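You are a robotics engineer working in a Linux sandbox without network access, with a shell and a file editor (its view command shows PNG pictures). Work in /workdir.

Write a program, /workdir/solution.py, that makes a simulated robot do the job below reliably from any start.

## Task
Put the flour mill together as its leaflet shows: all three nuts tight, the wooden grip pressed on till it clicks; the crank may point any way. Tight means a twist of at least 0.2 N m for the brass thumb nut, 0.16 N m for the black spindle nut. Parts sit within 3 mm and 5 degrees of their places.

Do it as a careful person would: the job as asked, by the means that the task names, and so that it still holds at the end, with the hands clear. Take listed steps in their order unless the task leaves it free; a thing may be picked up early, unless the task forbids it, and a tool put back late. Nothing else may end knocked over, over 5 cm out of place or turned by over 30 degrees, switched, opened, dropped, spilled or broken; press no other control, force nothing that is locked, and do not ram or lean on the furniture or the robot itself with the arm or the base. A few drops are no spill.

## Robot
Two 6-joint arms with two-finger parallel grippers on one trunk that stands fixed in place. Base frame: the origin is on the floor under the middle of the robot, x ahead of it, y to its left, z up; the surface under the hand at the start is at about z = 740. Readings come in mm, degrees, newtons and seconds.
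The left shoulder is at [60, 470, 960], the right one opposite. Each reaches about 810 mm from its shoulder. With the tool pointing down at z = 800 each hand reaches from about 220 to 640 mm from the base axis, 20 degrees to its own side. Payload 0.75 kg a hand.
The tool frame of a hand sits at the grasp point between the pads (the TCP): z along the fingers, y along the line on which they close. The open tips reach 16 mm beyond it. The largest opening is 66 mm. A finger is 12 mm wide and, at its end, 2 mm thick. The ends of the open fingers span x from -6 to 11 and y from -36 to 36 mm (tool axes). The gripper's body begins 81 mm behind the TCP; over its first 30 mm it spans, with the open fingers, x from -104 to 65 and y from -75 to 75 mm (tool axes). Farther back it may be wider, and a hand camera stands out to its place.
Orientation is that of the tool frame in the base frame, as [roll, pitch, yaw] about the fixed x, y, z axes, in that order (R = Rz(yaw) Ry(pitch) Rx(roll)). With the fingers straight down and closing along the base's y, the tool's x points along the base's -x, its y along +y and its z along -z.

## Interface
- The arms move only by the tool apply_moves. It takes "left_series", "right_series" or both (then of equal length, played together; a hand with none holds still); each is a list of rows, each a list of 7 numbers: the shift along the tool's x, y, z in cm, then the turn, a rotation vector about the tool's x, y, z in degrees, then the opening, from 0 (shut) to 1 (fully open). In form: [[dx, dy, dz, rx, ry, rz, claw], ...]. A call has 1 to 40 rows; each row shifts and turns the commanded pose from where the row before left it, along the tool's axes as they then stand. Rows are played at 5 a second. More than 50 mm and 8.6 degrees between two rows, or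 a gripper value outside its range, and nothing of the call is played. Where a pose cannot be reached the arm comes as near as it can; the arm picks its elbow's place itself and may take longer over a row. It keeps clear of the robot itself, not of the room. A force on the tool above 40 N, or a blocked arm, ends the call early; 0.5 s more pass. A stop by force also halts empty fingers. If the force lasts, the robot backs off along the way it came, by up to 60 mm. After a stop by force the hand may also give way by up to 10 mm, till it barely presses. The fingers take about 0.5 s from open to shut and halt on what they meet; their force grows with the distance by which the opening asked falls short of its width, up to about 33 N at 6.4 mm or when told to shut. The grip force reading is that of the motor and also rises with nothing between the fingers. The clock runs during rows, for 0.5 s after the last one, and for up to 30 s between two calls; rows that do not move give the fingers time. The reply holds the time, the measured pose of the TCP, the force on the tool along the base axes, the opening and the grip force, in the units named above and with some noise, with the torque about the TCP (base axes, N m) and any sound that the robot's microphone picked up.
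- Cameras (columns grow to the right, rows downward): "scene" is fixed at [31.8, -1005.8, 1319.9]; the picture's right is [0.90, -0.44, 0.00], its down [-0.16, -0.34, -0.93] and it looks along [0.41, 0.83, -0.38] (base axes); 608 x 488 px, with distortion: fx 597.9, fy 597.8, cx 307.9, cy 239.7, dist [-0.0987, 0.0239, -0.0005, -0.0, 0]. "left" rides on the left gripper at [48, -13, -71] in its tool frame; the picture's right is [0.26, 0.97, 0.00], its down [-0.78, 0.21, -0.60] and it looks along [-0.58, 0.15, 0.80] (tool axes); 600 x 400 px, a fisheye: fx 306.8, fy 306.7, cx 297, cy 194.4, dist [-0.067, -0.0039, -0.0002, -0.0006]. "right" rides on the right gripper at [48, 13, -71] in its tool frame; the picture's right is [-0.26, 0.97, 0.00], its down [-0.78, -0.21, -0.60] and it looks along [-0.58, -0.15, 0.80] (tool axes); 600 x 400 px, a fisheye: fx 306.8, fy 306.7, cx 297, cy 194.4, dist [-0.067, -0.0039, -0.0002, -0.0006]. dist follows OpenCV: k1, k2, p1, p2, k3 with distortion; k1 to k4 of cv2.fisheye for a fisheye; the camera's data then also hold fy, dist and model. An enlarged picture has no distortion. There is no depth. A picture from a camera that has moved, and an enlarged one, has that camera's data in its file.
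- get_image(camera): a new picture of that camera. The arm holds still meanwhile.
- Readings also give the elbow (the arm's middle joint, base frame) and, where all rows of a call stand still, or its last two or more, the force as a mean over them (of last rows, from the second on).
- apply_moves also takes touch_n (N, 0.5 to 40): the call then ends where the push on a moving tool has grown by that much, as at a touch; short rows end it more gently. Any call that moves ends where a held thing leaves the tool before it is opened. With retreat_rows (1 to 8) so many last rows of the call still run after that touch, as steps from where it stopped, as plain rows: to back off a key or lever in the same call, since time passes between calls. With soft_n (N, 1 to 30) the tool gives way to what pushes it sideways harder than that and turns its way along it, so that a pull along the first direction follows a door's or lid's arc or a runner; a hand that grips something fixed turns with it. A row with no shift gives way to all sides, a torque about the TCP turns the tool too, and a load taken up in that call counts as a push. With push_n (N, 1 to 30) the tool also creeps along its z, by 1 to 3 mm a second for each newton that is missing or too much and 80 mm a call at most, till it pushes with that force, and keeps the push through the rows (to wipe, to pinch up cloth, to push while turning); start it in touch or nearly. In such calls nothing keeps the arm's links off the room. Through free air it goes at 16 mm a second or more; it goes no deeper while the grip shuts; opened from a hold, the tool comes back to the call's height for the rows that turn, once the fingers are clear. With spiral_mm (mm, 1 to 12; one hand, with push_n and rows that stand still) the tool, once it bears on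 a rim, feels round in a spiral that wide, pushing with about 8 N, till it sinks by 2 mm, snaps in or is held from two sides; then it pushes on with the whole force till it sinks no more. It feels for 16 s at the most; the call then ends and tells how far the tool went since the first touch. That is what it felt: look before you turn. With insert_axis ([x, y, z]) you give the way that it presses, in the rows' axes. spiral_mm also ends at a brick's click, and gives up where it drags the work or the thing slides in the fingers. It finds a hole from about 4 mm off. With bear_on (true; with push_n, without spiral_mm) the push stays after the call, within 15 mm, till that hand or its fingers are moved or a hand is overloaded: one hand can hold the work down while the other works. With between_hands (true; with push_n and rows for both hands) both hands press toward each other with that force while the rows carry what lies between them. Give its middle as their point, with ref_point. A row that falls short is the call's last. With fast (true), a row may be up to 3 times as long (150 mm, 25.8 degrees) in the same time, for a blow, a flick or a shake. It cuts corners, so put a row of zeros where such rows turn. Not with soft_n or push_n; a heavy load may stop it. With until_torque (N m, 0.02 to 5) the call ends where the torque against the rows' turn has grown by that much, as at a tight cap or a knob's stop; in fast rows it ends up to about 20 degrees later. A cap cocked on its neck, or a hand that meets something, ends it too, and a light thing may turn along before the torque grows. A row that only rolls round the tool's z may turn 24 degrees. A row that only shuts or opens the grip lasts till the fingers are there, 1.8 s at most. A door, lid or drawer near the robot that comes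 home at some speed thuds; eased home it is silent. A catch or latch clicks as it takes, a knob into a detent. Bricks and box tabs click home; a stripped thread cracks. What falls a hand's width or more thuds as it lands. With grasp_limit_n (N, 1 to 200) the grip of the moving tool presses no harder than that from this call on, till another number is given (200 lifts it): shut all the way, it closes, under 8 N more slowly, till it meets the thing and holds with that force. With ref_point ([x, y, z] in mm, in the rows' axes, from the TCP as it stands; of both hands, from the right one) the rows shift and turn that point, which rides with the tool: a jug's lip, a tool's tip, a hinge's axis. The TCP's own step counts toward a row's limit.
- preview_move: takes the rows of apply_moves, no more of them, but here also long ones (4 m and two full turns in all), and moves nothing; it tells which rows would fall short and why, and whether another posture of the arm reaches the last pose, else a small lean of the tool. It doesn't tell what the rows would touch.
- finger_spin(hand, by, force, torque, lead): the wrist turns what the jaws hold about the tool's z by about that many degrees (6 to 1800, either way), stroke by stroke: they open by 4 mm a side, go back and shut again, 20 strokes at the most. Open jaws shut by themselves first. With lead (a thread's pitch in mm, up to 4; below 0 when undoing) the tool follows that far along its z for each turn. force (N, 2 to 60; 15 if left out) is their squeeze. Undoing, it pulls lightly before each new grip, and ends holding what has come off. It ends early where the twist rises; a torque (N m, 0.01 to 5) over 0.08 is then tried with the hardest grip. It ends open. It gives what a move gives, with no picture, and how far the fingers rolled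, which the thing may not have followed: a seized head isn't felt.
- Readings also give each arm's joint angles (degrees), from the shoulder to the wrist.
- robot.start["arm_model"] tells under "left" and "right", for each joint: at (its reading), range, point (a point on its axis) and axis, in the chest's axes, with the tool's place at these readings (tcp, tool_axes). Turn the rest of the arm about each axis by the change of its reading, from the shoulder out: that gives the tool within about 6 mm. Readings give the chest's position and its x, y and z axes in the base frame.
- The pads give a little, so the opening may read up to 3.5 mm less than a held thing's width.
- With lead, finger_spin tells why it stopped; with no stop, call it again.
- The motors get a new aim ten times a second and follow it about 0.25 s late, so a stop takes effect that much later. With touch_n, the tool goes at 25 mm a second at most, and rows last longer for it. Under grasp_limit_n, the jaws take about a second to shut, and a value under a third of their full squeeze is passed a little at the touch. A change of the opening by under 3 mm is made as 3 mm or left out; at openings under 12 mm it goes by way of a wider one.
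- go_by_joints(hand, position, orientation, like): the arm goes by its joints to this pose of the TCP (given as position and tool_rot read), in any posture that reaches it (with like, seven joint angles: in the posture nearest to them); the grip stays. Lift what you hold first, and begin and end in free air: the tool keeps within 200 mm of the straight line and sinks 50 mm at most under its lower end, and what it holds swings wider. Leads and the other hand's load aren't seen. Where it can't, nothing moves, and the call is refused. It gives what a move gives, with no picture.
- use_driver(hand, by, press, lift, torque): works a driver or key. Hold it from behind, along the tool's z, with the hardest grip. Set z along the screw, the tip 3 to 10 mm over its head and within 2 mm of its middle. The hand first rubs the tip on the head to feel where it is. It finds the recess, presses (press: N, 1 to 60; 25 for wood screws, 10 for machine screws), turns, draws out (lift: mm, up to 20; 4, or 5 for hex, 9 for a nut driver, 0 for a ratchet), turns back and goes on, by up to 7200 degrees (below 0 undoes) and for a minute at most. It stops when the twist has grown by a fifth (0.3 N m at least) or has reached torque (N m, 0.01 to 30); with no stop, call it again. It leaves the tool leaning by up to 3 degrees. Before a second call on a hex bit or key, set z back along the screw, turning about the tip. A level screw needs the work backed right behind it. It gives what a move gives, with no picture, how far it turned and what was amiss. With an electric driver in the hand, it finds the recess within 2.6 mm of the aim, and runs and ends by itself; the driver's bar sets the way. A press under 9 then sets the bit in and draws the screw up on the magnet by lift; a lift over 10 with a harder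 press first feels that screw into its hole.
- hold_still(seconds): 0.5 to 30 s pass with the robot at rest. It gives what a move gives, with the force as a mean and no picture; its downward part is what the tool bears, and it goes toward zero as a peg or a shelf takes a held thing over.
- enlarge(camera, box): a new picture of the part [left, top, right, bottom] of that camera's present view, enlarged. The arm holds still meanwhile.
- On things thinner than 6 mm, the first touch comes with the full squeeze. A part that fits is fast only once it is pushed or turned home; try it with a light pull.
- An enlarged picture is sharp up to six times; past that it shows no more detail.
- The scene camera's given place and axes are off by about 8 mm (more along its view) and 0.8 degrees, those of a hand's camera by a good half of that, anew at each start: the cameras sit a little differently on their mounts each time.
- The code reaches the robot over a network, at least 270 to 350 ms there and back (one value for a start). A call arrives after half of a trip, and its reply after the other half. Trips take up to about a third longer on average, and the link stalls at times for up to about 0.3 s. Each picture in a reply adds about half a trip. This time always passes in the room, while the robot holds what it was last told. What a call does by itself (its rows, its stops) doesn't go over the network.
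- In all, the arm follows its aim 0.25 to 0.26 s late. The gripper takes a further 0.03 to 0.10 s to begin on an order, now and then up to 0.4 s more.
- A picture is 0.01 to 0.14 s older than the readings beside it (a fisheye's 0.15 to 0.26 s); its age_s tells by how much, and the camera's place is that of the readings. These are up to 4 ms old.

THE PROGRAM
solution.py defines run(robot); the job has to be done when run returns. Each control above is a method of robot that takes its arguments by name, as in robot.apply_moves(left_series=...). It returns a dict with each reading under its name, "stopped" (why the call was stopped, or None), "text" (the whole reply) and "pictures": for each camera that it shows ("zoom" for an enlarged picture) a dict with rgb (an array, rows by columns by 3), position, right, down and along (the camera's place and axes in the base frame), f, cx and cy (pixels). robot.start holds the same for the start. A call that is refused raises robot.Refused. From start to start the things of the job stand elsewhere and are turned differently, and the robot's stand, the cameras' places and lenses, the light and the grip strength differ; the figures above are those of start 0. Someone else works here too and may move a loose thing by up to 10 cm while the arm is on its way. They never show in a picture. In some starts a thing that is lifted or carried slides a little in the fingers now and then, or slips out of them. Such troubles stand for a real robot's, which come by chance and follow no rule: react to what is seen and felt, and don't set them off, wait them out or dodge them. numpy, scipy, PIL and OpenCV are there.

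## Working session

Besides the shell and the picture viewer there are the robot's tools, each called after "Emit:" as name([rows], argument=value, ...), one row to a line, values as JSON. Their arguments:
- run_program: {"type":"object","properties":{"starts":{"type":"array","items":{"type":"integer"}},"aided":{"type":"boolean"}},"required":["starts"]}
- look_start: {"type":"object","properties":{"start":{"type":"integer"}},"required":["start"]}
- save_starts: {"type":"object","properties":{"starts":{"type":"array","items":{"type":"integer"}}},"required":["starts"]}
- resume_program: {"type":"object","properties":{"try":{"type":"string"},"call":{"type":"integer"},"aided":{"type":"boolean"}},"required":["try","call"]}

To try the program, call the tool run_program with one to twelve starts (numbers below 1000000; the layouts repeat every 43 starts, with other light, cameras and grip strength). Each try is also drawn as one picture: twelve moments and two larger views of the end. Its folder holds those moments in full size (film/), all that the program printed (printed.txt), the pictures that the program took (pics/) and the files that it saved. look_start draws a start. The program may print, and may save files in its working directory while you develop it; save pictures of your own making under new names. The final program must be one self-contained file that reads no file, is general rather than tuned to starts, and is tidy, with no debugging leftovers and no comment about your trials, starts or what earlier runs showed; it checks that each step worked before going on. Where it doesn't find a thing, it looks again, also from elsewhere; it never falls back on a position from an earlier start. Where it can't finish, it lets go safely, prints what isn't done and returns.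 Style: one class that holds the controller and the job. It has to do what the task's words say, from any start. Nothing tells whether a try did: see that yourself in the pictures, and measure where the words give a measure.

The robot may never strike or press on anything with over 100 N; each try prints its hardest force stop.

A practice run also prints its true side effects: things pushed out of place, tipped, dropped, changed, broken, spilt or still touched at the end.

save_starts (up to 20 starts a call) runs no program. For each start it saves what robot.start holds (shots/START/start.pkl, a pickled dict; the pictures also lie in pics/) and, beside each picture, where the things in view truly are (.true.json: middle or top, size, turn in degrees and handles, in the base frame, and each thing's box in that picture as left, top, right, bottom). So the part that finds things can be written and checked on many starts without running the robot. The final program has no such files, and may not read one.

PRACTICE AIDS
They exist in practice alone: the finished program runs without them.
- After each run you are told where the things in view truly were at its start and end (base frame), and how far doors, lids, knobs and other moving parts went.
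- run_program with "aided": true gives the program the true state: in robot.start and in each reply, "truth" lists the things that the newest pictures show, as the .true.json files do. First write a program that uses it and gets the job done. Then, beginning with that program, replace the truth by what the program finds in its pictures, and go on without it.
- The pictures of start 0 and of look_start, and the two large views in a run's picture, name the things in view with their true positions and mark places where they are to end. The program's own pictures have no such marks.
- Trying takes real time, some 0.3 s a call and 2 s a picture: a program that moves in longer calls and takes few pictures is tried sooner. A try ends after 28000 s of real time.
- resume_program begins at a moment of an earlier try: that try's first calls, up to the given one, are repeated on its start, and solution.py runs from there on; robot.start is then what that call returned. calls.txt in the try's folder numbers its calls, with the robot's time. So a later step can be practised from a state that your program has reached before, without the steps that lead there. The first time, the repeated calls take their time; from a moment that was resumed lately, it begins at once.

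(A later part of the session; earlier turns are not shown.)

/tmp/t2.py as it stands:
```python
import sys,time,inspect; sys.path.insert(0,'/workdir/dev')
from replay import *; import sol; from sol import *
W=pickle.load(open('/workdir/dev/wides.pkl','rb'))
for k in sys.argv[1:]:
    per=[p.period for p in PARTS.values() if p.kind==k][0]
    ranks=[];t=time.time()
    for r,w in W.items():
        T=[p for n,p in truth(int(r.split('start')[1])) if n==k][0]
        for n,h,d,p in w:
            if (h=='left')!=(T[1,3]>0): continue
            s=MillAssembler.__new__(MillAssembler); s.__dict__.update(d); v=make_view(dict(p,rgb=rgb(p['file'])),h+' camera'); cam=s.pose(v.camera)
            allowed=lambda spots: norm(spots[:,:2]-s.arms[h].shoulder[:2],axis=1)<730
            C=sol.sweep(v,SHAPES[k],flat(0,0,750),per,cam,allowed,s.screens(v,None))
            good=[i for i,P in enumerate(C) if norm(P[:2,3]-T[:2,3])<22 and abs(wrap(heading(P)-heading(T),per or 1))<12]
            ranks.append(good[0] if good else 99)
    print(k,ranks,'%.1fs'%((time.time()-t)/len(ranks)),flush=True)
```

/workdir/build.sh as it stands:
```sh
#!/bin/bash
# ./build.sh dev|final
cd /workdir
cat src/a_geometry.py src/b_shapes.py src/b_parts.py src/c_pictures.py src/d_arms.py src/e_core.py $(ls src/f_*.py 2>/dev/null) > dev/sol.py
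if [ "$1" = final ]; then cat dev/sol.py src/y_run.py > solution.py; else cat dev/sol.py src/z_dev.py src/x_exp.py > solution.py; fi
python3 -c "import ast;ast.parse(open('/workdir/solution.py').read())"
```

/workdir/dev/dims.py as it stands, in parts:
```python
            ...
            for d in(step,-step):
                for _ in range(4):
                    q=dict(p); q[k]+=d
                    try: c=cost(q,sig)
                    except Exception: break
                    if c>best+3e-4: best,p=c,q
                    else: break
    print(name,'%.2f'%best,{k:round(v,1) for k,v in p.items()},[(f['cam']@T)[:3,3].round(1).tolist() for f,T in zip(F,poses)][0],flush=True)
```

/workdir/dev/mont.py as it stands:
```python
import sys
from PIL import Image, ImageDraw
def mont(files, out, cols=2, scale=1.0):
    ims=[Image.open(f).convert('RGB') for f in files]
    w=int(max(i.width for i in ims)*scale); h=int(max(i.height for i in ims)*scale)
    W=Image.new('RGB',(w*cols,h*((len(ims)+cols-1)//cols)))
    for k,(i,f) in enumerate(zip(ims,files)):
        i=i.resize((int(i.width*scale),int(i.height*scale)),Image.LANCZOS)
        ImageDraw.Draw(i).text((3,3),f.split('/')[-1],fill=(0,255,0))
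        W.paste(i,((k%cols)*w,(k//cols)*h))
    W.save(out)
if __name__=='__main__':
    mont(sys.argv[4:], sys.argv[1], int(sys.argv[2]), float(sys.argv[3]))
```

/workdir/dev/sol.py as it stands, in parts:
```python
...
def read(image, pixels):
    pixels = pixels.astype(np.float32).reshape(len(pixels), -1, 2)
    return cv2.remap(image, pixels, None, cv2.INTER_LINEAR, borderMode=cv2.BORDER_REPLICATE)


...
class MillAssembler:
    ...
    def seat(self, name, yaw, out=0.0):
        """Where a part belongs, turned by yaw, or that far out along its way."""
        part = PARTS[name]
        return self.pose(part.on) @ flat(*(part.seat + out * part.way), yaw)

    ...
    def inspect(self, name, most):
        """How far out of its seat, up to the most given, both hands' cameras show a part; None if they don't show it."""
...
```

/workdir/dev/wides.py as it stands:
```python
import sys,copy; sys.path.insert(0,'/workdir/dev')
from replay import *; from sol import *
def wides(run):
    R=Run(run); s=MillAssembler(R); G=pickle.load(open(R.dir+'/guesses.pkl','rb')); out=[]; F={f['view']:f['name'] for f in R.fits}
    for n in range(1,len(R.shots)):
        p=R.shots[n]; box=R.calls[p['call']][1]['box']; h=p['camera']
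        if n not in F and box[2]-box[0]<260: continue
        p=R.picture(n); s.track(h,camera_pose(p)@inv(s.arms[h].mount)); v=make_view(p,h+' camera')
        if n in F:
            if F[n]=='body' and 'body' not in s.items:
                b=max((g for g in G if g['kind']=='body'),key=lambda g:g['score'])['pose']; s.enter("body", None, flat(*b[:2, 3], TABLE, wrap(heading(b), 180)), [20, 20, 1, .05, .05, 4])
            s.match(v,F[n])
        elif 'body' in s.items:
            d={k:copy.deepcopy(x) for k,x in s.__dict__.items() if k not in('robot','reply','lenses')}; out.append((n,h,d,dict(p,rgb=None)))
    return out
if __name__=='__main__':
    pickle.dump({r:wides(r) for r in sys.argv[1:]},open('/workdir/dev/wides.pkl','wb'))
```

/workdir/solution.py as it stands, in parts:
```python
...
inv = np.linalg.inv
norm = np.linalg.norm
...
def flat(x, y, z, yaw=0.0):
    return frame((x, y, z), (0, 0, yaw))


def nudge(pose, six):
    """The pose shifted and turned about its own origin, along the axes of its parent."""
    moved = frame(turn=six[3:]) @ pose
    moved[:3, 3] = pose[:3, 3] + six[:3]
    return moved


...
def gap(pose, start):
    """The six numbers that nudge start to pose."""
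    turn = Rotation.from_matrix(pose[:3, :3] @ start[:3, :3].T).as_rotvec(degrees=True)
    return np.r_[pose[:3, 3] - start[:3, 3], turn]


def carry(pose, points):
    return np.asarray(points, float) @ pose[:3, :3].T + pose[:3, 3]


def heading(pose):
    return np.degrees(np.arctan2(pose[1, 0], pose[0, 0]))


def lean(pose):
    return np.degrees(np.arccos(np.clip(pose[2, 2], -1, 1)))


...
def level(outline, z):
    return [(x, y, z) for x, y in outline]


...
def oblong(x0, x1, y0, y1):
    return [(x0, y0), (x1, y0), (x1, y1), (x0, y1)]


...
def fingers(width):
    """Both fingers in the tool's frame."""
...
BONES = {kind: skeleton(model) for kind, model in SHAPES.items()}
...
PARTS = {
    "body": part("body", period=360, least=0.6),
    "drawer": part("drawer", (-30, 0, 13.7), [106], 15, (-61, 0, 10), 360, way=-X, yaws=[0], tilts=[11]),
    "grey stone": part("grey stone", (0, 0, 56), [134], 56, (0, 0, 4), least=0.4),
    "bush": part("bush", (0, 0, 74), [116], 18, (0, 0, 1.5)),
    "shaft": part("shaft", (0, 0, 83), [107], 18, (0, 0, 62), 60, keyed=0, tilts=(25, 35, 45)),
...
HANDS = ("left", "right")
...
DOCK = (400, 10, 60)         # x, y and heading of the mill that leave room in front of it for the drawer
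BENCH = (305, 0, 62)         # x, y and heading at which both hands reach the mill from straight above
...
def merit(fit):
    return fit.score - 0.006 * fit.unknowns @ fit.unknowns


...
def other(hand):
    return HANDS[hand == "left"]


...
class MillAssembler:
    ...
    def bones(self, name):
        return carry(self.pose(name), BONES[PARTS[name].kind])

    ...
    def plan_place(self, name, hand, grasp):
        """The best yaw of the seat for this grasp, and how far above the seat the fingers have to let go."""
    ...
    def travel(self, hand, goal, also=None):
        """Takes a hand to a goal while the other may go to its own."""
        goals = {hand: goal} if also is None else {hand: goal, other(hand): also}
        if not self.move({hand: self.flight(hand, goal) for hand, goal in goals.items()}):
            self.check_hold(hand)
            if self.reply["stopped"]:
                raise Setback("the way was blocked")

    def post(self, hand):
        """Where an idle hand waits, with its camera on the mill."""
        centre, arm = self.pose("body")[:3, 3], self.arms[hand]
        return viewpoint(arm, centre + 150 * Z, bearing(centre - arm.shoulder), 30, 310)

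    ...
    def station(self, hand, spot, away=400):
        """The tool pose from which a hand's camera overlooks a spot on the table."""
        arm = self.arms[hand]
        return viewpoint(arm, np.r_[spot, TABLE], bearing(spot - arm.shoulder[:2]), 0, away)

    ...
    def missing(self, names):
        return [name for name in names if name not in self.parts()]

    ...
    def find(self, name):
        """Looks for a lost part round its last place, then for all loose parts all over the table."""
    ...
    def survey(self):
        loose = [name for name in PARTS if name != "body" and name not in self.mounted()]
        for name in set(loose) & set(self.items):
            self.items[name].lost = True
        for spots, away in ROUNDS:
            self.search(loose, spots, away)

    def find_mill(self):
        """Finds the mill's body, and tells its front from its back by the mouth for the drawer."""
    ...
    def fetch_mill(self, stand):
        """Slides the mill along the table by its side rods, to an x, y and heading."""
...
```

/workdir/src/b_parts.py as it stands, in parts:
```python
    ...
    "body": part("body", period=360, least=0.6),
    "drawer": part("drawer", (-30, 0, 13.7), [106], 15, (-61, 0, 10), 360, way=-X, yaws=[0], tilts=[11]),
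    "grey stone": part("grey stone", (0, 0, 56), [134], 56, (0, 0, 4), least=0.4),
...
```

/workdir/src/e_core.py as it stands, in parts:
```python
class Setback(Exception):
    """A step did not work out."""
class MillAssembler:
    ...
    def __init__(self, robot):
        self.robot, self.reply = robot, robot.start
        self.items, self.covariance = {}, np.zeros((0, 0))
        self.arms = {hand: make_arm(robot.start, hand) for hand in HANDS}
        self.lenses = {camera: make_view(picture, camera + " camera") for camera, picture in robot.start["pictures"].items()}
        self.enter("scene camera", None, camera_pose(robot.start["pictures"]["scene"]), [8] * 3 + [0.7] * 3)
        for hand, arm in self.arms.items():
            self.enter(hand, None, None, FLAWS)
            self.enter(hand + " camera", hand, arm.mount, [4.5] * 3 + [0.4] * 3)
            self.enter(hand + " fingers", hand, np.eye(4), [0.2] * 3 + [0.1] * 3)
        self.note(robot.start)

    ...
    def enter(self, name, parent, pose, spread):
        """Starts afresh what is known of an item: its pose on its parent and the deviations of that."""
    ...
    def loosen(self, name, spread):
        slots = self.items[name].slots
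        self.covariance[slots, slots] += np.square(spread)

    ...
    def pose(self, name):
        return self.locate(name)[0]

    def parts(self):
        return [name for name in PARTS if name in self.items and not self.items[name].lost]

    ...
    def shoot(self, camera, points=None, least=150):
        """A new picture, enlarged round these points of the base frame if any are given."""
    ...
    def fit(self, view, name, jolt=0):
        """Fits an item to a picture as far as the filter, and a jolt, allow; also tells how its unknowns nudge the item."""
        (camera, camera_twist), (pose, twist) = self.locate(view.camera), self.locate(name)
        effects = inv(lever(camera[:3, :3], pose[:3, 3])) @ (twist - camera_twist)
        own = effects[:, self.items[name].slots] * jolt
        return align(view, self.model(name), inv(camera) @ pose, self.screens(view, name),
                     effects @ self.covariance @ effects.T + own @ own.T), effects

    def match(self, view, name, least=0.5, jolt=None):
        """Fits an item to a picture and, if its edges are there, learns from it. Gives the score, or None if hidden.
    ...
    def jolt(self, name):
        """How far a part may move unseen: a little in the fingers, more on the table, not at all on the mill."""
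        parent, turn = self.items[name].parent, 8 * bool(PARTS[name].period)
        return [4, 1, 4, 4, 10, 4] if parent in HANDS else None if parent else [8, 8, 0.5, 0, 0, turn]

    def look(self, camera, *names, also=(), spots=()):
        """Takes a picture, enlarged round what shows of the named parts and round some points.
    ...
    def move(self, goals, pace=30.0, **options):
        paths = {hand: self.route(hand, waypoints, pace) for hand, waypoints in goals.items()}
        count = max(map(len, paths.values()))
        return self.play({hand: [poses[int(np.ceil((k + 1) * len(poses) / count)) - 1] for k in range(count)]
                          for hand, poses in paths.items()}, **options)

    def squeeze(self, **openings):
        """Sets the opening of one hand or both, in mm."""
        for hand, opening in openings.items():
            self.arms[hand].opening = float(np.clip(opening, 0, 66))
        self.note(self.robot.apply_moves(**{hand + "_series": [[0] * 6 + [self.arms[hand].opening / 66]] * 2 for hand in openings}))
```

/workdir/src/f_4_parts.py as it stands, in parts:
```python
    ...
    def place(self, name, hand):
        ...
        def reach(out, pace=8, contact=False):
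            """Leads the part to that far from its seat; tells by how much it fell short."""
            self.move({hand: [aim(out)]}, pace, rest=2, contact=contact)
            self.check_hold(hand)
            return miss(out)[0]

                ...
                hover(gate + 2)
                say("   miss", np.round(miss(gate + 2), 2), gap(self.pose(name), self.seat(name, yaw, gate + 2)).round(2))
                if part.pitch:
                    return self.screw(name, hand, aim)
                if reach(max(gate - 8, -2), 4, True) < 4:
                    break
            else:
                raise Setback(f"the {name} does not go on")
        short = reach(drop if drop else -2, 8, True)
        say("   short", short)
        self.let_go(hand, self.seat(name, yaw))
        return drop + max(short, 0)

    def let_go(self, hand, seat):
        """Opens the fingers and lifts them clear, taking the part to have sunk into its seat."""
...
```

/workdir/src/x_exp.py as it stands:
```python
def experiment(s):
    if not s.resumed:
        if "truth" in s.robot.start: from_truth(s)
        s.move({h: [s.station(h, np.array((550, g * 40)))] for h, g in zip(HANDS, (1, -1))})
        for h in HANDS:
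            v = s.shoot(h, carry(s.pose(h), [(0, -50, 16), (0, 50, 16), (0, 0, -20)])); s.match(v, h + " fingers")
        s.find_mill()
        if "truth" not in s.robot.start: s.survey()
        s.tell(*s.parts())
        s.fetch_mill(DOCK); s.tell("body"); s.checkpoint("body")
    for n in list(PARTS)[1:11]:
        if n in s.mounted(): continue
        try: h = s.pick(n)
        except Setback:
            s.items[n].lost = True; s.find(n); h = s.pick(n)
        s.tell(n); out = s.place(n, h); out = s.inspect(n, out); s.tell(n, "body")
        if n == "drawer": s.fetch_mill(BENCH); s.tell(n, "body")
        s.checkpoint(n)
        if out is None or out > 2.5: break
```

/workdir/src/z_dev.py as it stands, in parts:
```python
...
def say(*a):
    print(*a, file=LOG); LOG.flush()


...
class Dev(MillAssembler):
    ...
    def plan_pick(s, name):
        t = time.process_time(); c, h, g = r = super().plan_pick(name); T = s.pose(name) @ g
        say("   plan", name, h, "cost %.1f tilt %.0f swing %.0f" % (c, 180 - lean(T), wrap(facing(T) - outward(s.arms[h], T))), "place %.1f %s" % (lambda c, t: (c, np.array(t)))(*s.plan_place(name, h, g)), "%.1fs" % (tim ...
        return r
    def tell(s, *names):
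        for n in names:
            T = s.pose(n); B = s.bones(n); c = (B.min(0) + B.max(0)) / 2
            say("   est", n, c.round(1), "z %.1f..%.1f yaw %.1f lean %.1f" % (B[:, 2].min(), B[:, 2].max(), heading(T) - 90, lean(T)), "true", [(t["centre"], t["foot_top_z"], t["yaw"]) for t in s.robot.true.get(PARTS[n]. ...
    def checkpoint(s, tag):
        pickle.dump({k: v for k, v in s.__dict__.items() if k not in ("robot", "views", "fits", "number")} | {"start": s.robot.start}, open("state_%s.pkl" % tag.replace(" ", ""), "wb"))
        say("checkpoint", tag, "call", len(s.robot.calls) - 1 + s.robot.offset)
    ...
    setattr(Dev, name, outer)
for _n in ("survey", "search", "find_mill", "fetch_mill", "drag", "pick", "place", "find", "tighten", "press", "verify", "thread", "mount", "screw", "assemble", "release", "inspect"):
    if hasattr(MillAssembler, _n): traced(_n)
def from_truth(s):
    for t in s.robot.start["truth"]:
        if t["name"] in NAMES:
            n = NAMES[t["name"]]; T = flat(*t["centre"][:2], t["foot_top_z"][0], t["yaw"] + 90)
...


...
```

Emit:
run_program(starts=[4])

```text
start 4: the program ran to its end; ended at 310 s after 142 calls; force stops 0; side effects: none; picture: runs/024_start4/film.png
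truly, at the start (base frame, mm): red mill body middle [531.0, 34.0, 835.0], turned -98.0 degrees; flour drawer middle [500.0, -155.0, 767.0], turned -90.0 degrees; grey millstone middle [455.0, 205.0, 759.0], turned -90.0 degrees; brass bush middle [536.0, 335.0, 754.0], turned -90.0 degrees; drive shaft middle [670.0, 189.0, 798.0], turned -90.0 degrees; beige millstone middle [455.0, 315.0, 760.0], turned -90.0 degrees; wooden stone casing middle [565.0, 202.0, 771.0], turned -90.0 degrees; copper hopper middle [642.0, 316.0, 770.0], turned -90.0 degrees; black pillar middle [677.0, -180.0, 791.0], turned -90.0 degrees; black pillar middle [677.0, -280.0, 791.0], turned -90.0 degrees; red bridge bar middle [620.0, -230.0, 762.0], turned -90.0 degrees; mill crank middle [558.0, -278.0, 765.0], turned -90.0 degrees; brass thumb nut middle [500.0, -235.0, 757.0], turned -90.0 degrees; brass thumb nut middle [500.0, -305.0, 757.0], turned -90.0 degrees; black spindle nut middle [440.0, -235.0, 758.0], turned -90.0 degrees; wooden crank grip middle [440.0, -305.0, 770.0], turned -90.0 degrees
truly, at the end (base frame, mm): red mill body middle [304.0, 0.0, 835.0], turned -25.0 degrees; flour drawer middle [288.0, -30.0, 768.0], turned -25.0 degrees; grey millstone middle [455.0, 205.0, 759.0], turned -90.0 degrees; brass bush middle [536.0, 335.0, 754.0], turned -90.0 degrees; drive shaft middle [670.0, 189.0, 798.0], turned -90.0 degrees; beige millstone middle [455.0, 315.0, 760.0], turned -90.0 degrees; wooden stone casing middle [565.0, 202.0, 771.0], turned -90.0 degrees; copper hopper middle [642.0, 316.0, 770.0], turned -90.0 degrees; black pillar middle [677.0, -180.0, 791.0], turned -90.0 degrees; black pillar middle [677.0, -280.0, 791.0], turned -90.0 degrees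; red bridge bar middle [620.0, -230.0, 762.0], turned -90.0 degrees; mill crank middle [558.0, -278.0, 765.0], turned -90.0 degrees; brass thumb nut middle [500.0, -235.0, 757.0], turned -90.0 degrees; brass thumb nut middle [500.0, -305.0, 757.0], turned -90.0 degrees; black spindle nut middle [440.0, -235.0, 758.0], turned -90.0 degrees; wooden crank grip middle [440.0, -305.0, 770.0], turned -90.0 degrees
```

```bash
cd /workdir
grep "^>\|^!\|est \|mouths\|inspect\|seat \|miss \|short\|checkpoint\|cpu" runs/024_start4/log.txt | cut -c1-150; grep -A8 "> inspect" runs/024_start4/log.txt | cut -c1-150
```

```text
> find_mill #3 t3
> search #3 t3 400
> search #6 t6 400
> search #6 t6 330
> search #6 t6 380
mouths [np.float32(0.75894326), np.float32(0.81869483)]
> survey #9 t13
> search #9 t13 400
> search #60 t136 330
> search #60 t136 380
   est body [535.3  30.5 837.6] z 744.9..930.3 yaw -98.4 lean 0.0 true []
   est drawer [ 512.9 -159.1  769.8] z 752.6..787.1 yaw -90.6 lean 0.0 true []
   est grey stone [458.8 202.2 760.8] z 752.4..769.1 yaw -100.0 lean 0.0 true []
   est bush [540.6 330.6 757.2] z 753.1..761.4 yaw -58.1 lean 0.0 true []
   est shaft [673.5 183.3 800.4] z 752.4..848.4 yaw -31.0 lean 0.0 true []
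   est beige stone [460.9 312.4 762.5] z 752.6..772.3 yaw -90.9 lean 0.0 true []
   est casing [570.1 198.2 771.8] z 750.9..792.7 yaw -93.7 lean 0.0 true []
   est hopper [647.4 310.6 773.4] z 753.8..793.0 yaw -92.5 lean 0.0 true []
   est pillar 1 [ 682.  -185.7  790.8] z 750.3..831.3 yaw -74.6 lean 0.0 true []
   est pillar 2 [ 683.2 -286.7  788.7] z 748.2..829.2 yaw -83.9 lean 0.0 true []
   est bridge [ 622.8 -236.3  763.1] z 759.1..767.1 yaw 89.7 lean 0.0 true []
   est thumb nut 1 [ 503.8 -310.5  754.4] z 747.8..761.0 yaw -101.8 lean 0.0 true []
   est thumb nut 2 [ 503.4 -239.   756. ] z 749.4..762.6 yaw -90.5 lean 0.0 true []
   est crank [ 559.2 -284.4  768.2] z 753.3..783.1 yaw -92.9 lean 0.0 true []
   est spindle nut [ 439.6 -238.2  767.2] z 759.4..775.1 yaw -92.9 lean 0.0 true []
   est grip [ 441.7 -309.6  766.6] z 749.0..784.3 yaw -138.9 lean 0.0 true []
> fetch_mill #60 t136
> drag #60 t136
> drag #74 t185
   est body [398.4   6.8 837.1] z 744.5..929.8 yaw -28.9 lean 0.0 true []
checkpoint body call 89
> pick #89 t211 drawer
   est drawer [ 510.2 -160.7  791.9] z 774.4..809.5 yaw -90.1 lean 0.5 true []
> place #98 t231 drawer right
   miss [-0.62  1.46] [ 0.74  0.3   0.9   0.23 -0.16 -0.24]
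   miss [-0.5   0.43] [0.24 0.44 0.28 0.2  0.16 0.14]
   short 4.182430370038065
> inspect #126 t281 drawer 4.182430370038065
   inspect drawer [0.66 0.81 0.73]
   seat drawer [-2.88 -0.68 -2.04] lean 0.2 yaw 0.3
   est drawer [387.7 -13.5 768.9] z 751.6..786.2 yaw -28.2 lean 0.3 true []
   est body [400.2   7.3 837.5] z 744.8..930.1 yaw -28.5 lean 0.0 true []
> fetch_mill #128 t281
> drag #128 t281
   est drawer [291.9 -23.5 769. ] z 751.7..786.3 yaw -25.5 lean 0.2 true []
   est body [303.5  -2.4 837.6] z 744.9..930.2 yaw -25.8 lean 0.0 true []
checkpoint drawer call 142
cpu 131.405831307
> inspect #126 t281 drawer 4.182430370038065
   v073 left  body          ok  0.80 n1554 u2.1 [ 0.9  0.6 -0.   0.  -0.   0.4] 0.4s
   v074 right body          ok  0.80 n 766 u2.2 [ 0.6  1.1  0.8  0.   0.  -0.1] 0.3s
   inspect drawer [0.66 0.81 0.73]
   v073 left  drawer        ok  0.78 n  46 u1.7 [ 0.   0.4 -1.   0.2  0.   0.2] 0.1s
   v074 right drawer        ok  0.90 n 236 u3.7 [ 0.4 -1.1 -1.   0.  -0.1  0.1] 0.1s
   seat drawer [-2.88 -0.68 -2.04] lean 0.2 yaw 0.3
   est drawer [387.7 -13.5 768.9] z 751.6..786.2 yaw -28.2 lean 0.3 true []
   est body [400.2   7.3 837.5] z 744.8..930.1 yaw -28.5 lean 0.0 true []
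```

```bash
cd /workdir && python3 - <<'EOF'
p='/workdir/src/b_parts.py'; s=open(p).read()
s=s.replace("(-30, 0, 13.7), [106], 15, (-61, 0, 10), 360, way=-X,","(-30, 0, 12), [106], 15, (-61, 0, 10), 360, way=0.017 * Z - X,")
open(p,'w').write(s)
p='/workdir/src/f_4_parts.py'; s=open(p).read()
s=s.replace('''        short = reach(drop if drop else -2, 8, True)
        say("   short", short)
        self.let_go(hand, self.seat(name, yaw))
        return drop + max(short, 0)
''','''        for _ in range(4):
            out = reach(drop or -2, 8, True) + (drop or -2)
            say("   out", out)
            if drop or out < 0.8:
                break
        self.let_go(hand, self.seat(name, yaw))
        return max(out, 0) + 2
''')
open(p,'w').write(s)
EOF
sed -i 's/if out is None or out > 2.5: break/if out is None or out > 3.5: break/' src/x_exp.py; ./build.sh dev; echo "/workdir/runs/024_start4/state_drawer.pkl 142" > resume.txt
```

```text
(no output)
```

Emit:
resume_program(try="024_start4", call=142, aided=true)

```text
start 4: the program ran to its end; ended at 689 s after 172 calls; force stops 0; side effects: mill shaft is still touched; picture: runs/025_start4/film.png
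truly, at the start (base frame, mm): red mill body middle [531.0, 34.0, 835.0], turned -98.0 degrees; flour drawer middle [500.0, -155.0, 767.0], turned -90.0 degrees; grey millstone middle [455.0, 205.0, 759.0], turned -90.0 degrees; brass bush middle [536.0, 335.0, 754.0], turned -90.0 degrees; drive shaft middle [670.0, 189.0, 798.0], turned -90.0 degrees; beige millstone middle [455.0, 315.0, 760.0], turned -90.0 degrees; wooden stone casing middle [565.0, 202.0, 771.0], turned -90.0 degrees; copper hopper middle [642.0, 316.0, 770.0], turned -90.0 degrees; black pillar middle [677.0, -180.0, 791.0], turned -90.0 degrees; black pillar middle [677.0, -280.0, 791.0], turned -90.0 degrees; red bridge bar middle [620.0, -230.0, 762.0], turned -90.0 degrees; mill crank middle [558.0, -278.0, 765.0], turned -90.0 degrees; brass thumb nut middle [500.0, -235.0, 757.0], turned -90.0 degrees; brass thumb nut middle [500.0, -305.0, 757.0], turned -90.0 degrees; black spindle nut middle [440.0, -235.0, 758.0], turned -90.0 degrees; wooden crank grip middle [440.0, -305.0, 770.0], turned -90.0 degrees
truly, at the end (base frame, mm): red mill body middle [304.0, 0.0, 835.0], turned -25.0 degrees; flour drawer middle [288.0, -30.0, 768.0], turned -25.0 degrees; grey millstone middle [303.0, 0.0, 804.0], turned -126.0 degrees; brass bush middle [304.0, 0.0, 817.0], turned -138.0 degrees; drive shaft middle [181.0, 147.0, 933.0], turned -150.0 degrees; beige millstone middle [455.0, 315.0, 760.0], turned -90.0 degrees; wooden stone casing middle [565.0, 202.0, 771.0], turned -90.0 degrees; copper hopper middle [642.0, 316.0, 770.0], turned -90.0 degrees; black pillar middle [677.0, -180.0, 791.0], turned -90.0 degrees; black pillar middle [677.0, -280.0, 791.0], turned -90.0 degrees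; red bridge bar middle [620.0, -230.0, 762.0], turned -90.0 degrees; mill crank middle [558.0, -278.0, 765.0], turned -90.0 degrees; brass thumb nut middle [500.0, -235.0, 757.0], turned -90.0 degrees; brass thumb nut middle [500.0, -305.0, 757.0], turned -90.0 degrees; black spindle nut middle [440.0, -235.0, 758.0], turned -90.0 degrees; wooden crank grip middle [440.0, -305.0, 770.0], turned -90.0 degrees
ft is not in the fingers

During handling of the above exception, another exception occurred:

Traceback (most recent call last):
  File "solution.py", line 1432, in run
    try: experiment(job)
         ~~~~~~~~~~^^^^^
  File "solution.py", line 1449, in experiment
    s.items[n].lost = True; s.find(n); h = s.pick(n)
                            ~~~~~~^^^
  File "solution.py", line 1410, in outer
    try: return inner(s, *a, **k)
                ~~~~~^^^^^^^^^^^^
  File "solution.py", line 1093, in find
    raise Setback(f"the {name} was not found")
<run_path>.Setback: the shaft was not found
```

```bash
cd /workdir; cat > dev/brief.sh <<'EOF'
#!/bin/bash
grep "^>\|^!\|plan \|inspect \|seat \|miss \|  out \|checkpoint\|Error\|apply_moves\|finger_spin\|JLT\|note " /workdir/runs/$1*/log.txt | grep -v "^> inspect" | cut -c1-${2:-130}
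EOF
chmod +x dev/brief.sh; dev/brief.sh 025
```

```text
> pick #0 t308 grey stone
   plan grey stone left cost 20.2 tilt 0 swing 4 place 20.1 [250  48] 5.7s
> place #9 t332 grey stone left
   miss [-0.29  0.42] [ 0.37  0.2  -0.29 -0.    0.22 -0.17]
   out 45.667265304257775
   inspect grey stone [ 0.71  0.66  0.5   0.26  0.13  0.26  0.28  0.23  0.18  0.11  0.12  0.09  0.1   0.1   0.1   0.08  0.07  0.08
   seat grey stone [-0.47 -0.01  0.01] lean 0.4 yaw -110.0
checkpoint grey stone call 167
> pick #25 t360 bush
   plan bush left cost 15.0 tilt 0 swing -2 place 15.0 [280  32] 4.3s
> place #34 t387 bush left
   miss [-3.72  0.55] [ 0.47  0.29 -3.72  0.17  0.35 -0.14]
   out 31.99140687354024
   inspect bush [ 0.67  0.64  0.54  0.3   0.22  0.14  0.09  0.04  0.02 -0.03 -0.09 -0.13 -0.1  -0.06 -0.03]
   seat bush [ 0.38 -0.3   0.21] lean 0.1 yaw -80.0
checkpoint bush call 191
> pick #49 t414 shaft
   plan shaft left cost 16.3 tilt 35 swing 24 place 2.5 [290   0] 0.7s
! Setback in pick the shaft is not in the fingers
> find #59 t437 shaft
> search #59 t437
> search #62 t446 340
> survey #71 t464
> search #71 t464 400
> search #114 t545 330
> search #153 t650 380
! Setback in find the shaft was not found
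```

```bash
cd /workdir; sed -n '/> pick #49/,/> find/p' runs/025_start4/log.txt | cut -c1-170; cd runs/025_start4;  python3 ../../dev/mont.py /tmp/m.png 3 0.8 v019.jpg v020.jpg v021.jpg
```

```text
> pick #49 t414 shaft
   plan shaft left cost 16.3 tilt 35 swing 24 place 2.5 [290   0] 0.7s
   #50 left  to [669. 183. 921.] err [ 0.8  4.1 -4.6 -0.1  0.1  0.5] F [-12.   8.  -1.] w 66.0
   #50 right to [ 180. -165.  978.] err [-0.1 -0.5  5.1  1.  -0.2  0.3] F [1. 5. 0.] w 65.6
   v019 left  shaft         ok  0.83 n 435 u1.4 [-2.1 -0.6  2.  -0.  -0.2 -0. ] 0.4s
   #52 left  to [666. 183. 873.] err [ 0.6  0.6  1.7  0.  -0.  -0. ] F [ 1. -1.  3.] w 66.0
   v020 left  shaft         ok  0.80 n 553 u2.8 [ 0.9  0.4 -1.3  0.  -0.2 -0.2] 0.2s
   #54 squeeze {'left': 38} [(37.8, 0.1)]
   #55 left  to [667. 183. 832.] err [ 0.6 -0.8  4.3 -0.2 -0.1 -0. ] F [ 1. -0.  2.] w 37.8
   #56 left  to [667. 183. 832.] err [-0.  -0.2 -0.1 -0.2 -0.2  0. ] F [ 1. -1.  3.] w 37.8
   #57 squeeze {'left': 0} [(16.8, 33.5)]
   #58 left  to [667. 184. 856.] err [-1.3 -0.4 -8.8 -0.   0.6 -0.5] F [ 3. -2. -5.] w 16.6
   v021 left  shaft         REJ 0.30 n 402 u4.1 [ 3.6  0.3 -1.8  0.4 -1.   1.2] 0.6s
! Setback in pick the shaft is not in the fingers
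> find #59 t437 shaft
```

View /tmp/m.png

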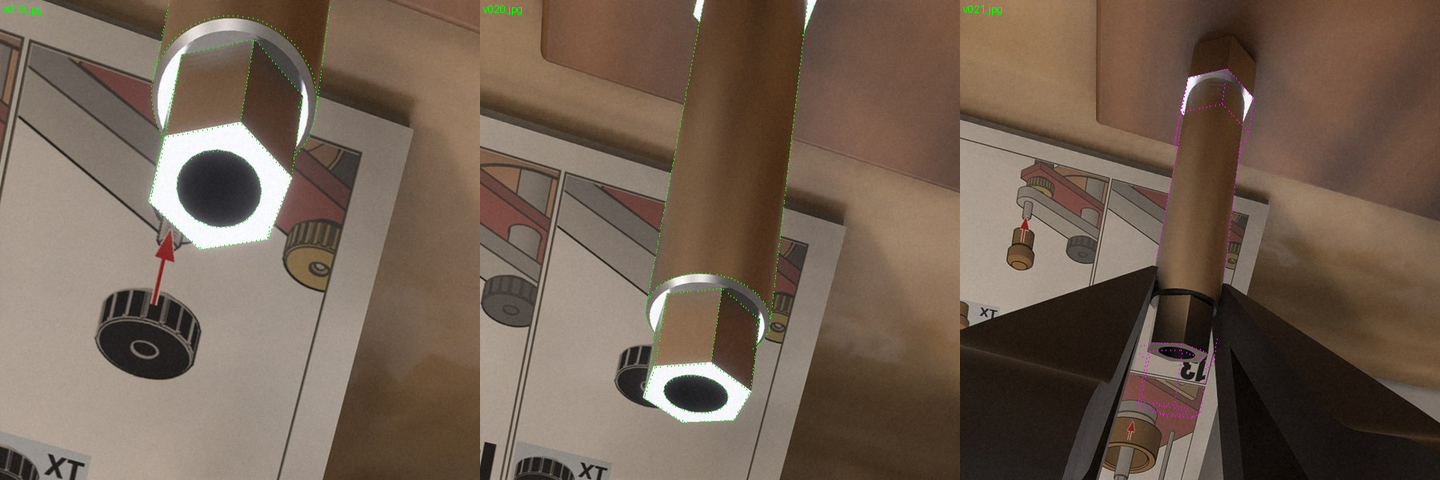

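```bash
cd /workdir
python3 - <<'EOF'
p='/workdir/src/e_core.py'; s=open(p).read()
s=s.replace("[4, 1, 4, 4, 10, 4] if parent in HANDS","[7, 1, 7, 4, 12, 4] if parent in HANDS")
open(p,'w').write(s)
EOF
cat > src/f_4_parts.py <<'EOF'

    # ------------------------------------------------------------ picking

    def mounted(self):
        return [name for name in self.parts() if self.items[name].parent in PARTS]

    def check_hold(self, hand):
        arm = self.arms[hand]
        if arm.held and (arm.width < max(PARTS[arm.held].width - 6, 0.3) or "left the tool" in str(self.reply["stopped"])):
            raise Setback(f"the {arm.held} slipped out")

    def grasp(self, name):
        """Closes a hand on a part; gives that hand."""
        part, (cost, hand, grasp) = PARTS[name], self.plan_pick(name)
        if cost > 400:
            raise Setback(f"the {name} cannot be taken where it is")
        arm = self.arms[hand]

        def above(lift):
            return flat(0, 0, lift) @ self.pose(name) @ grasp

        clear = self.bones(name)[:, 2].max() - carry(above(0), 16 * Z)[2] + 10
        arm.opening = 66
        self.travel(hand, above(clear + 50), self.post(other(hand)))
        for lift in (clear, 0):
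            self.loosen(name, [1, 1, 0.3, 0, 0, bool(part.period)])
            if not self.look(hand, name)[0] and name not in self.mounted():
                self.items[name].lost = True
                raise Setback(f"the {name} is not where it was")
            if not lift:
                self.squeeze(**{hand: part.width + (7 if name in self.mounted() else 20)})
            self.move({hand: [above(lift)]}, 12)
        for _ in range(2):
            if norm(gap(self.pose(hand), above(0))[:3]) > 1.5:
                self.move({hand: [above(0)]})
        self.squeeze(**{hand: 0})
        if not max(part.width - 5, 0.3) < arm.width < part.width + 5:
            raise Setback(f"the fingers missed the {name}")
        held = inv(self.pose(hand)) @ self.pose(name)
        held[1, 3] = inv(grasp)[1, 3]
        arm.held, arm.taken = name, Record(pose=self.pose(name), hold=held, on_mill=name in self.mounted())
        self.enter(name, hand, held, [1, 0.7, 1, 1.5, 2, 2])
        return hand

    def lift(self, name, hand):
        """Lifts a grasped part off the table, or draws it off the mill, and sees how it sits in the fingers."""
        part, taken, shift = PARTS[name], self.arms[hand].taken, 25 * Z
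        if taken.on_mill:
            way = self.pose("body")[:3, :3] @ part.way
            shift = way * (part.gates[0] + 16 - gap(taken.pose, self.seat(name, 0))[:3] @ way)
        self.move({hand: [flat(*shift) @ self.pose(hand)]}, 12)
        self.check_hold(hand)
        if not self.look(hand, name)[0]:
            raise Setback(f"the {name} does not show in the fingers")
        self.check_slide(name, hand)

    def check_slide(self, name, hand):
        slid = gap(inv(self.items[name].pose), inv(self.arms[hand].taken.hold))
        if norm(slid[:3]) > 8 or norm(slid[3:5]) > 22:
            raise Setback(f"the {name} slid in the fingers")

    def open_up(self, hand, top):
        """Lets the arm's strain go, opens the fingers and lifts them over a height."""
        self.move({hand: [self.pose(hand)]})
        self.squeeze(**{hand: self.arms[hand].width + 7})
        self.arms[hand].held = None
        self.move({hand: [flat(0, 0, max(top - carry(self.pose(hand), 16 * Z)[2], 0) + 20) @ self.pose(hand)]}, 15)
        self.squeeze(**{hand: 66})

    def set_down(self, hand):
        """Puts a held part back where it stood on the table."""
        arm, name = self.arms[hand], self.arms[hand].held
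        place = self.places[name]
        goal = place @ inv(self.items[name].pose)
        if lean(goal) < 120:
            goal = place @ inv(arm.taken.hold)
        if norm(gap(self.pose(hand), goal)[:2]) > 15:
            self.travel(hand, flat(0, 0, 25) @ goal)
        self.move({hand: [flat(0, 0, -1.5) @ goal]}, 8, contact=True)
        self.check_hold(hand)
        self.enter(name, None, place, [3, 3, 1.5, 0.05, 0.05, 5 * bool(PARTS[name].period)])
        self.open_up(hand, self.bones(name)[:, 2].max())

    def free_hands(self):
        """Leaves both hands open and empty after a setback."""
        for hand, arm in self.arms.items():
            try:
                self.check_hold(hand)
                if arm.held:
                    self.set_down(hand)
            except Setback:
                self.enter(arm.held, None, self.pose(arm.held), [0] * 6)
                self.items[arm.held].lost, arm.held = True, None
            if arm.opening < 66:
                self.open_up(hand, carry(self.pose(hand), 16 * Z)[2] + 20)

    # ------------------------------------------------------------ placing

    def sight(self, name, hand, gate):
        """Measures a held part against the mill, with its own hand's camera and with the other one from the side."""
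        self.loosen("body", [0.3, 0.3, 0.05, 0.01, 0.01, 0.15])
        self.loosen(name, [0.1, 0.1, 0.1, 0.2, 0.3, 0.1])
        rest = [key for key in self.mounted() if key != "drawer"]
        own = self.look(hand, name, "body", also=rest)[0]
        side = self.look(other(hand), name, also=["body", *rest], spots=[self.seat(name, 0, gate)[:3, 3] - 30 * Z])[0]
        if not own and not side:
            raise Setback(f"the {name} does not show in the fingers")
        self.check_slide(name, hand)

    def miss(self, name, yaw, out):
        """How far a part's leading end is from a place on its way to the seat: along that way, and across it."""
        part = PARTS[name]
        way, nose = self.pose("body")[:3, :3] @ part.way, -part.way * (BONES[part.kind] @ -part.way).max()
        off = carry(self.pose(name), nose) - carry(self.seat(name, yaw, out), nose)
        return off @ way, norm(np.cross(off, way))

    def lead(self, name, yaw, out, pace=8, contact=False):
        """Leads a held part to that far out of its seat; tells how far out it then is."""
        hand = self.items[name].parent
        self.move({hand: [self.seat(name, yaw, out) @ inv(self.items[name].pose)]}, pace, rest=2, contact=contact)
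        self.check_hold(hand)
        return out + self.miss(name, yaw, out)[0]

    def line_up(self, name, hand, yaw, gate):
        """Brings a held part just short of a gate, in line with its seat."""
        if self.miss(name, yaw, gate)[0] < 9 or self.miss(name, yaw, gate)[0] > 22:
            self.lead(name, yaw, gate + 11)
        self.sight(name, hand, gate)
        self.lead(name, yaw, gate + 4)
        self.sight(name, hand, gate)
        for _ in range(5):
            self.lead(name, yaw, gate + 2)
            if self.miss(name, yaw, gate + 2)[1] < 0.6:
                break
        say("   miss", np.round(self.miss(name, yaw, gate + 2), 2), gap(self.pose(name), self.seat(name, yaw, gate + 2)).round(2))

    def place(self, name, hand):
        """Takes a held part to its seat and lets go; gives how far out of its seat it may be at most."""
        part = PARTS[name]
        yaw, drop = self.plan_place(name, hand, inv(self.items[name].pose))[1]
        self.travel(hand, self.seat(name, yaw, part.gates[0] + 16) @ inv(self.items[name].pose))
        for gate in [gate for gate in part.gates if gate > drop]:
            for _ in range(5):
                self.line_up(name, hand, yaw, gate)
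                if part.pitch or name == "grip":
                    self.checkpoint("over " + name); raise Setback("stop")
                if self.lead(name, yaw, max(gate - 8, -2), 4, True) < max(gate - 3.5, 2):
                    break
            else:
                raise Setback(f"the {name} does not go on")
        for _ in range(4):
            out = self.lead(name, yaw, drop or -2, 8, True)
            say("   out", out)
            if drop or out < 0.8:
                break
        top, seat = self.bones(name)[:, 2].max(), flat(*part.seat, yaw)
        self.enter(name, part.on, seat, [0.5, 0.5, 0.7, 0.4, 0.4, 3 * bool(part.period)])
        self.open_up(hand, top)
        return max(out, 0) + 2

    def inspect(self, name, most):
        """How far out of its seat, up to the most given, both hands' cameras show a part; None if they don't show it."""
        part, item, outs = PARTS[name], self.items[name], np.arange(0, most + 2, 2.5)
        self.loosen("body", [0.5, 0.5, 0.05, 0.01, 0.01, 0.3])
        seated, views = item.pose, []
        for hand in HANDS:
            ends = [self.bones(name) + out * self.pose(part.on)[:3, :3] @ part.way for out in (0, most)]
            views.append(self.shoot(hand, np.vstack([*ends, carry(self.pose("body"), level(oblong(-40, 40, -64, 64), 56))])))
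            self.match(views[-1], "body")
        scores = []
        for out in outs:
            item.pose = nudge(seated, np.r_[out * part.way, 0, 0, 0])
            fits = [self.fit(view, name)[0] for view in views]
            fits = [fit for fit in fits if fit and fit.count]
            scores.append(np.average([merit(fit) for fit in fits], weights=[fit.count ** 0.5 for fit in fits]) if fits else 0)
        say("   inspect", name, np.round(scores, 2))
        item.pose = nudge(seated, np.r_[outs[np.argmax(scores)] * part.way, 0, 0, 0])
        if max(scores) < part.least:
            return None
        for view in views:
            self.match(view, name, part.least)
        say("   seat", name, (item.pose[:3, 3] - part.seat).round(2), "lean %.1f yaw %.1f" % (lean(item.pose), heading(item.pose)))
        return (item.pose[:3, 3] - part.seat) @ part.way
EOF
cat > src/f_6_job.py <<'EOF'

    # ------------------------------------------------------------ the job

    def mount(self, name):
        """Puts one part on the mill, trying anew after each setback."""
        for _ in range(6):
            try:
                if self.missing([name]):
                    self.find(name)
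                hand = self.grasp(name)
                if not self.arms[hand].taken.on_mill:
                    self.places[name] = self.arms[hand].taken.pose
                self.lift(name, hand)
                out = self.inspect(name, self.place(name, hand))
                if out is None:
                    self.enter(name, None, self.pose(name), [0] * 6)
                    self.items[name].lost = True
                elif out < 2.5:
                    return
            except Setback as setback:
                if str(setback) == "stop": raise
                say(f"note {setback}")
                self.free_hands()
        raise Setback(f"the {name} could not be put in its place")
EOF
python3 - <<'EOF'
p='/workdir/src/e_core.py'; s=open(p).read()
s=s.replace("self.items, self.covariance = {}, np.zeros((0, 0))","self.items, self.covariance, self.places = {}, np.zeros((0, 0)), {}")
open(p,'w').write(s)
p='/workdir/src/z_dev.py'; s=open(p).read()
s=s.replace('"pick", "place", "find",','"grasp", "set_down", "place", "find",').replace('"thread", "mount", ','"thread", ')
open(p,'w').write(s)
EOF
cat > src/x_exp.py <<'EOF'
def experiment(s):
    if not s.resumed:
        if "truth" in s.robot.start: from_truth(s)
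        s.move({h: [s.station(h, np.array((550, g * 40)))] for h, g in zip(HANDS, (1, -1))})
        for h in HANDS:
            v = s.shoot(h, carry(s.pose(h), [(0, -50, 16), (0, 50, 16), (0, 0, -20)])); s.match(v, h + " fingers")
        s.find_mill()
        if "truth" not in s.robot.start: s.survey()
        s.fetch_mill(DOCK); s.tell("body"); s.checkpoint("body")
    for n in list(PARTS)[1:]:
        if n in s.mounted(): continue
        s.mount(n); s.tell(n, "body")
        if n == "drawer": s.fetch_mill(BENCH); s.tell(n, "body")
        s.checkpoint(n)
EOF
./build.sh dev; python3 -m pyflakes solution.py 2>/dev/null | head
```

```text
(no output)
```

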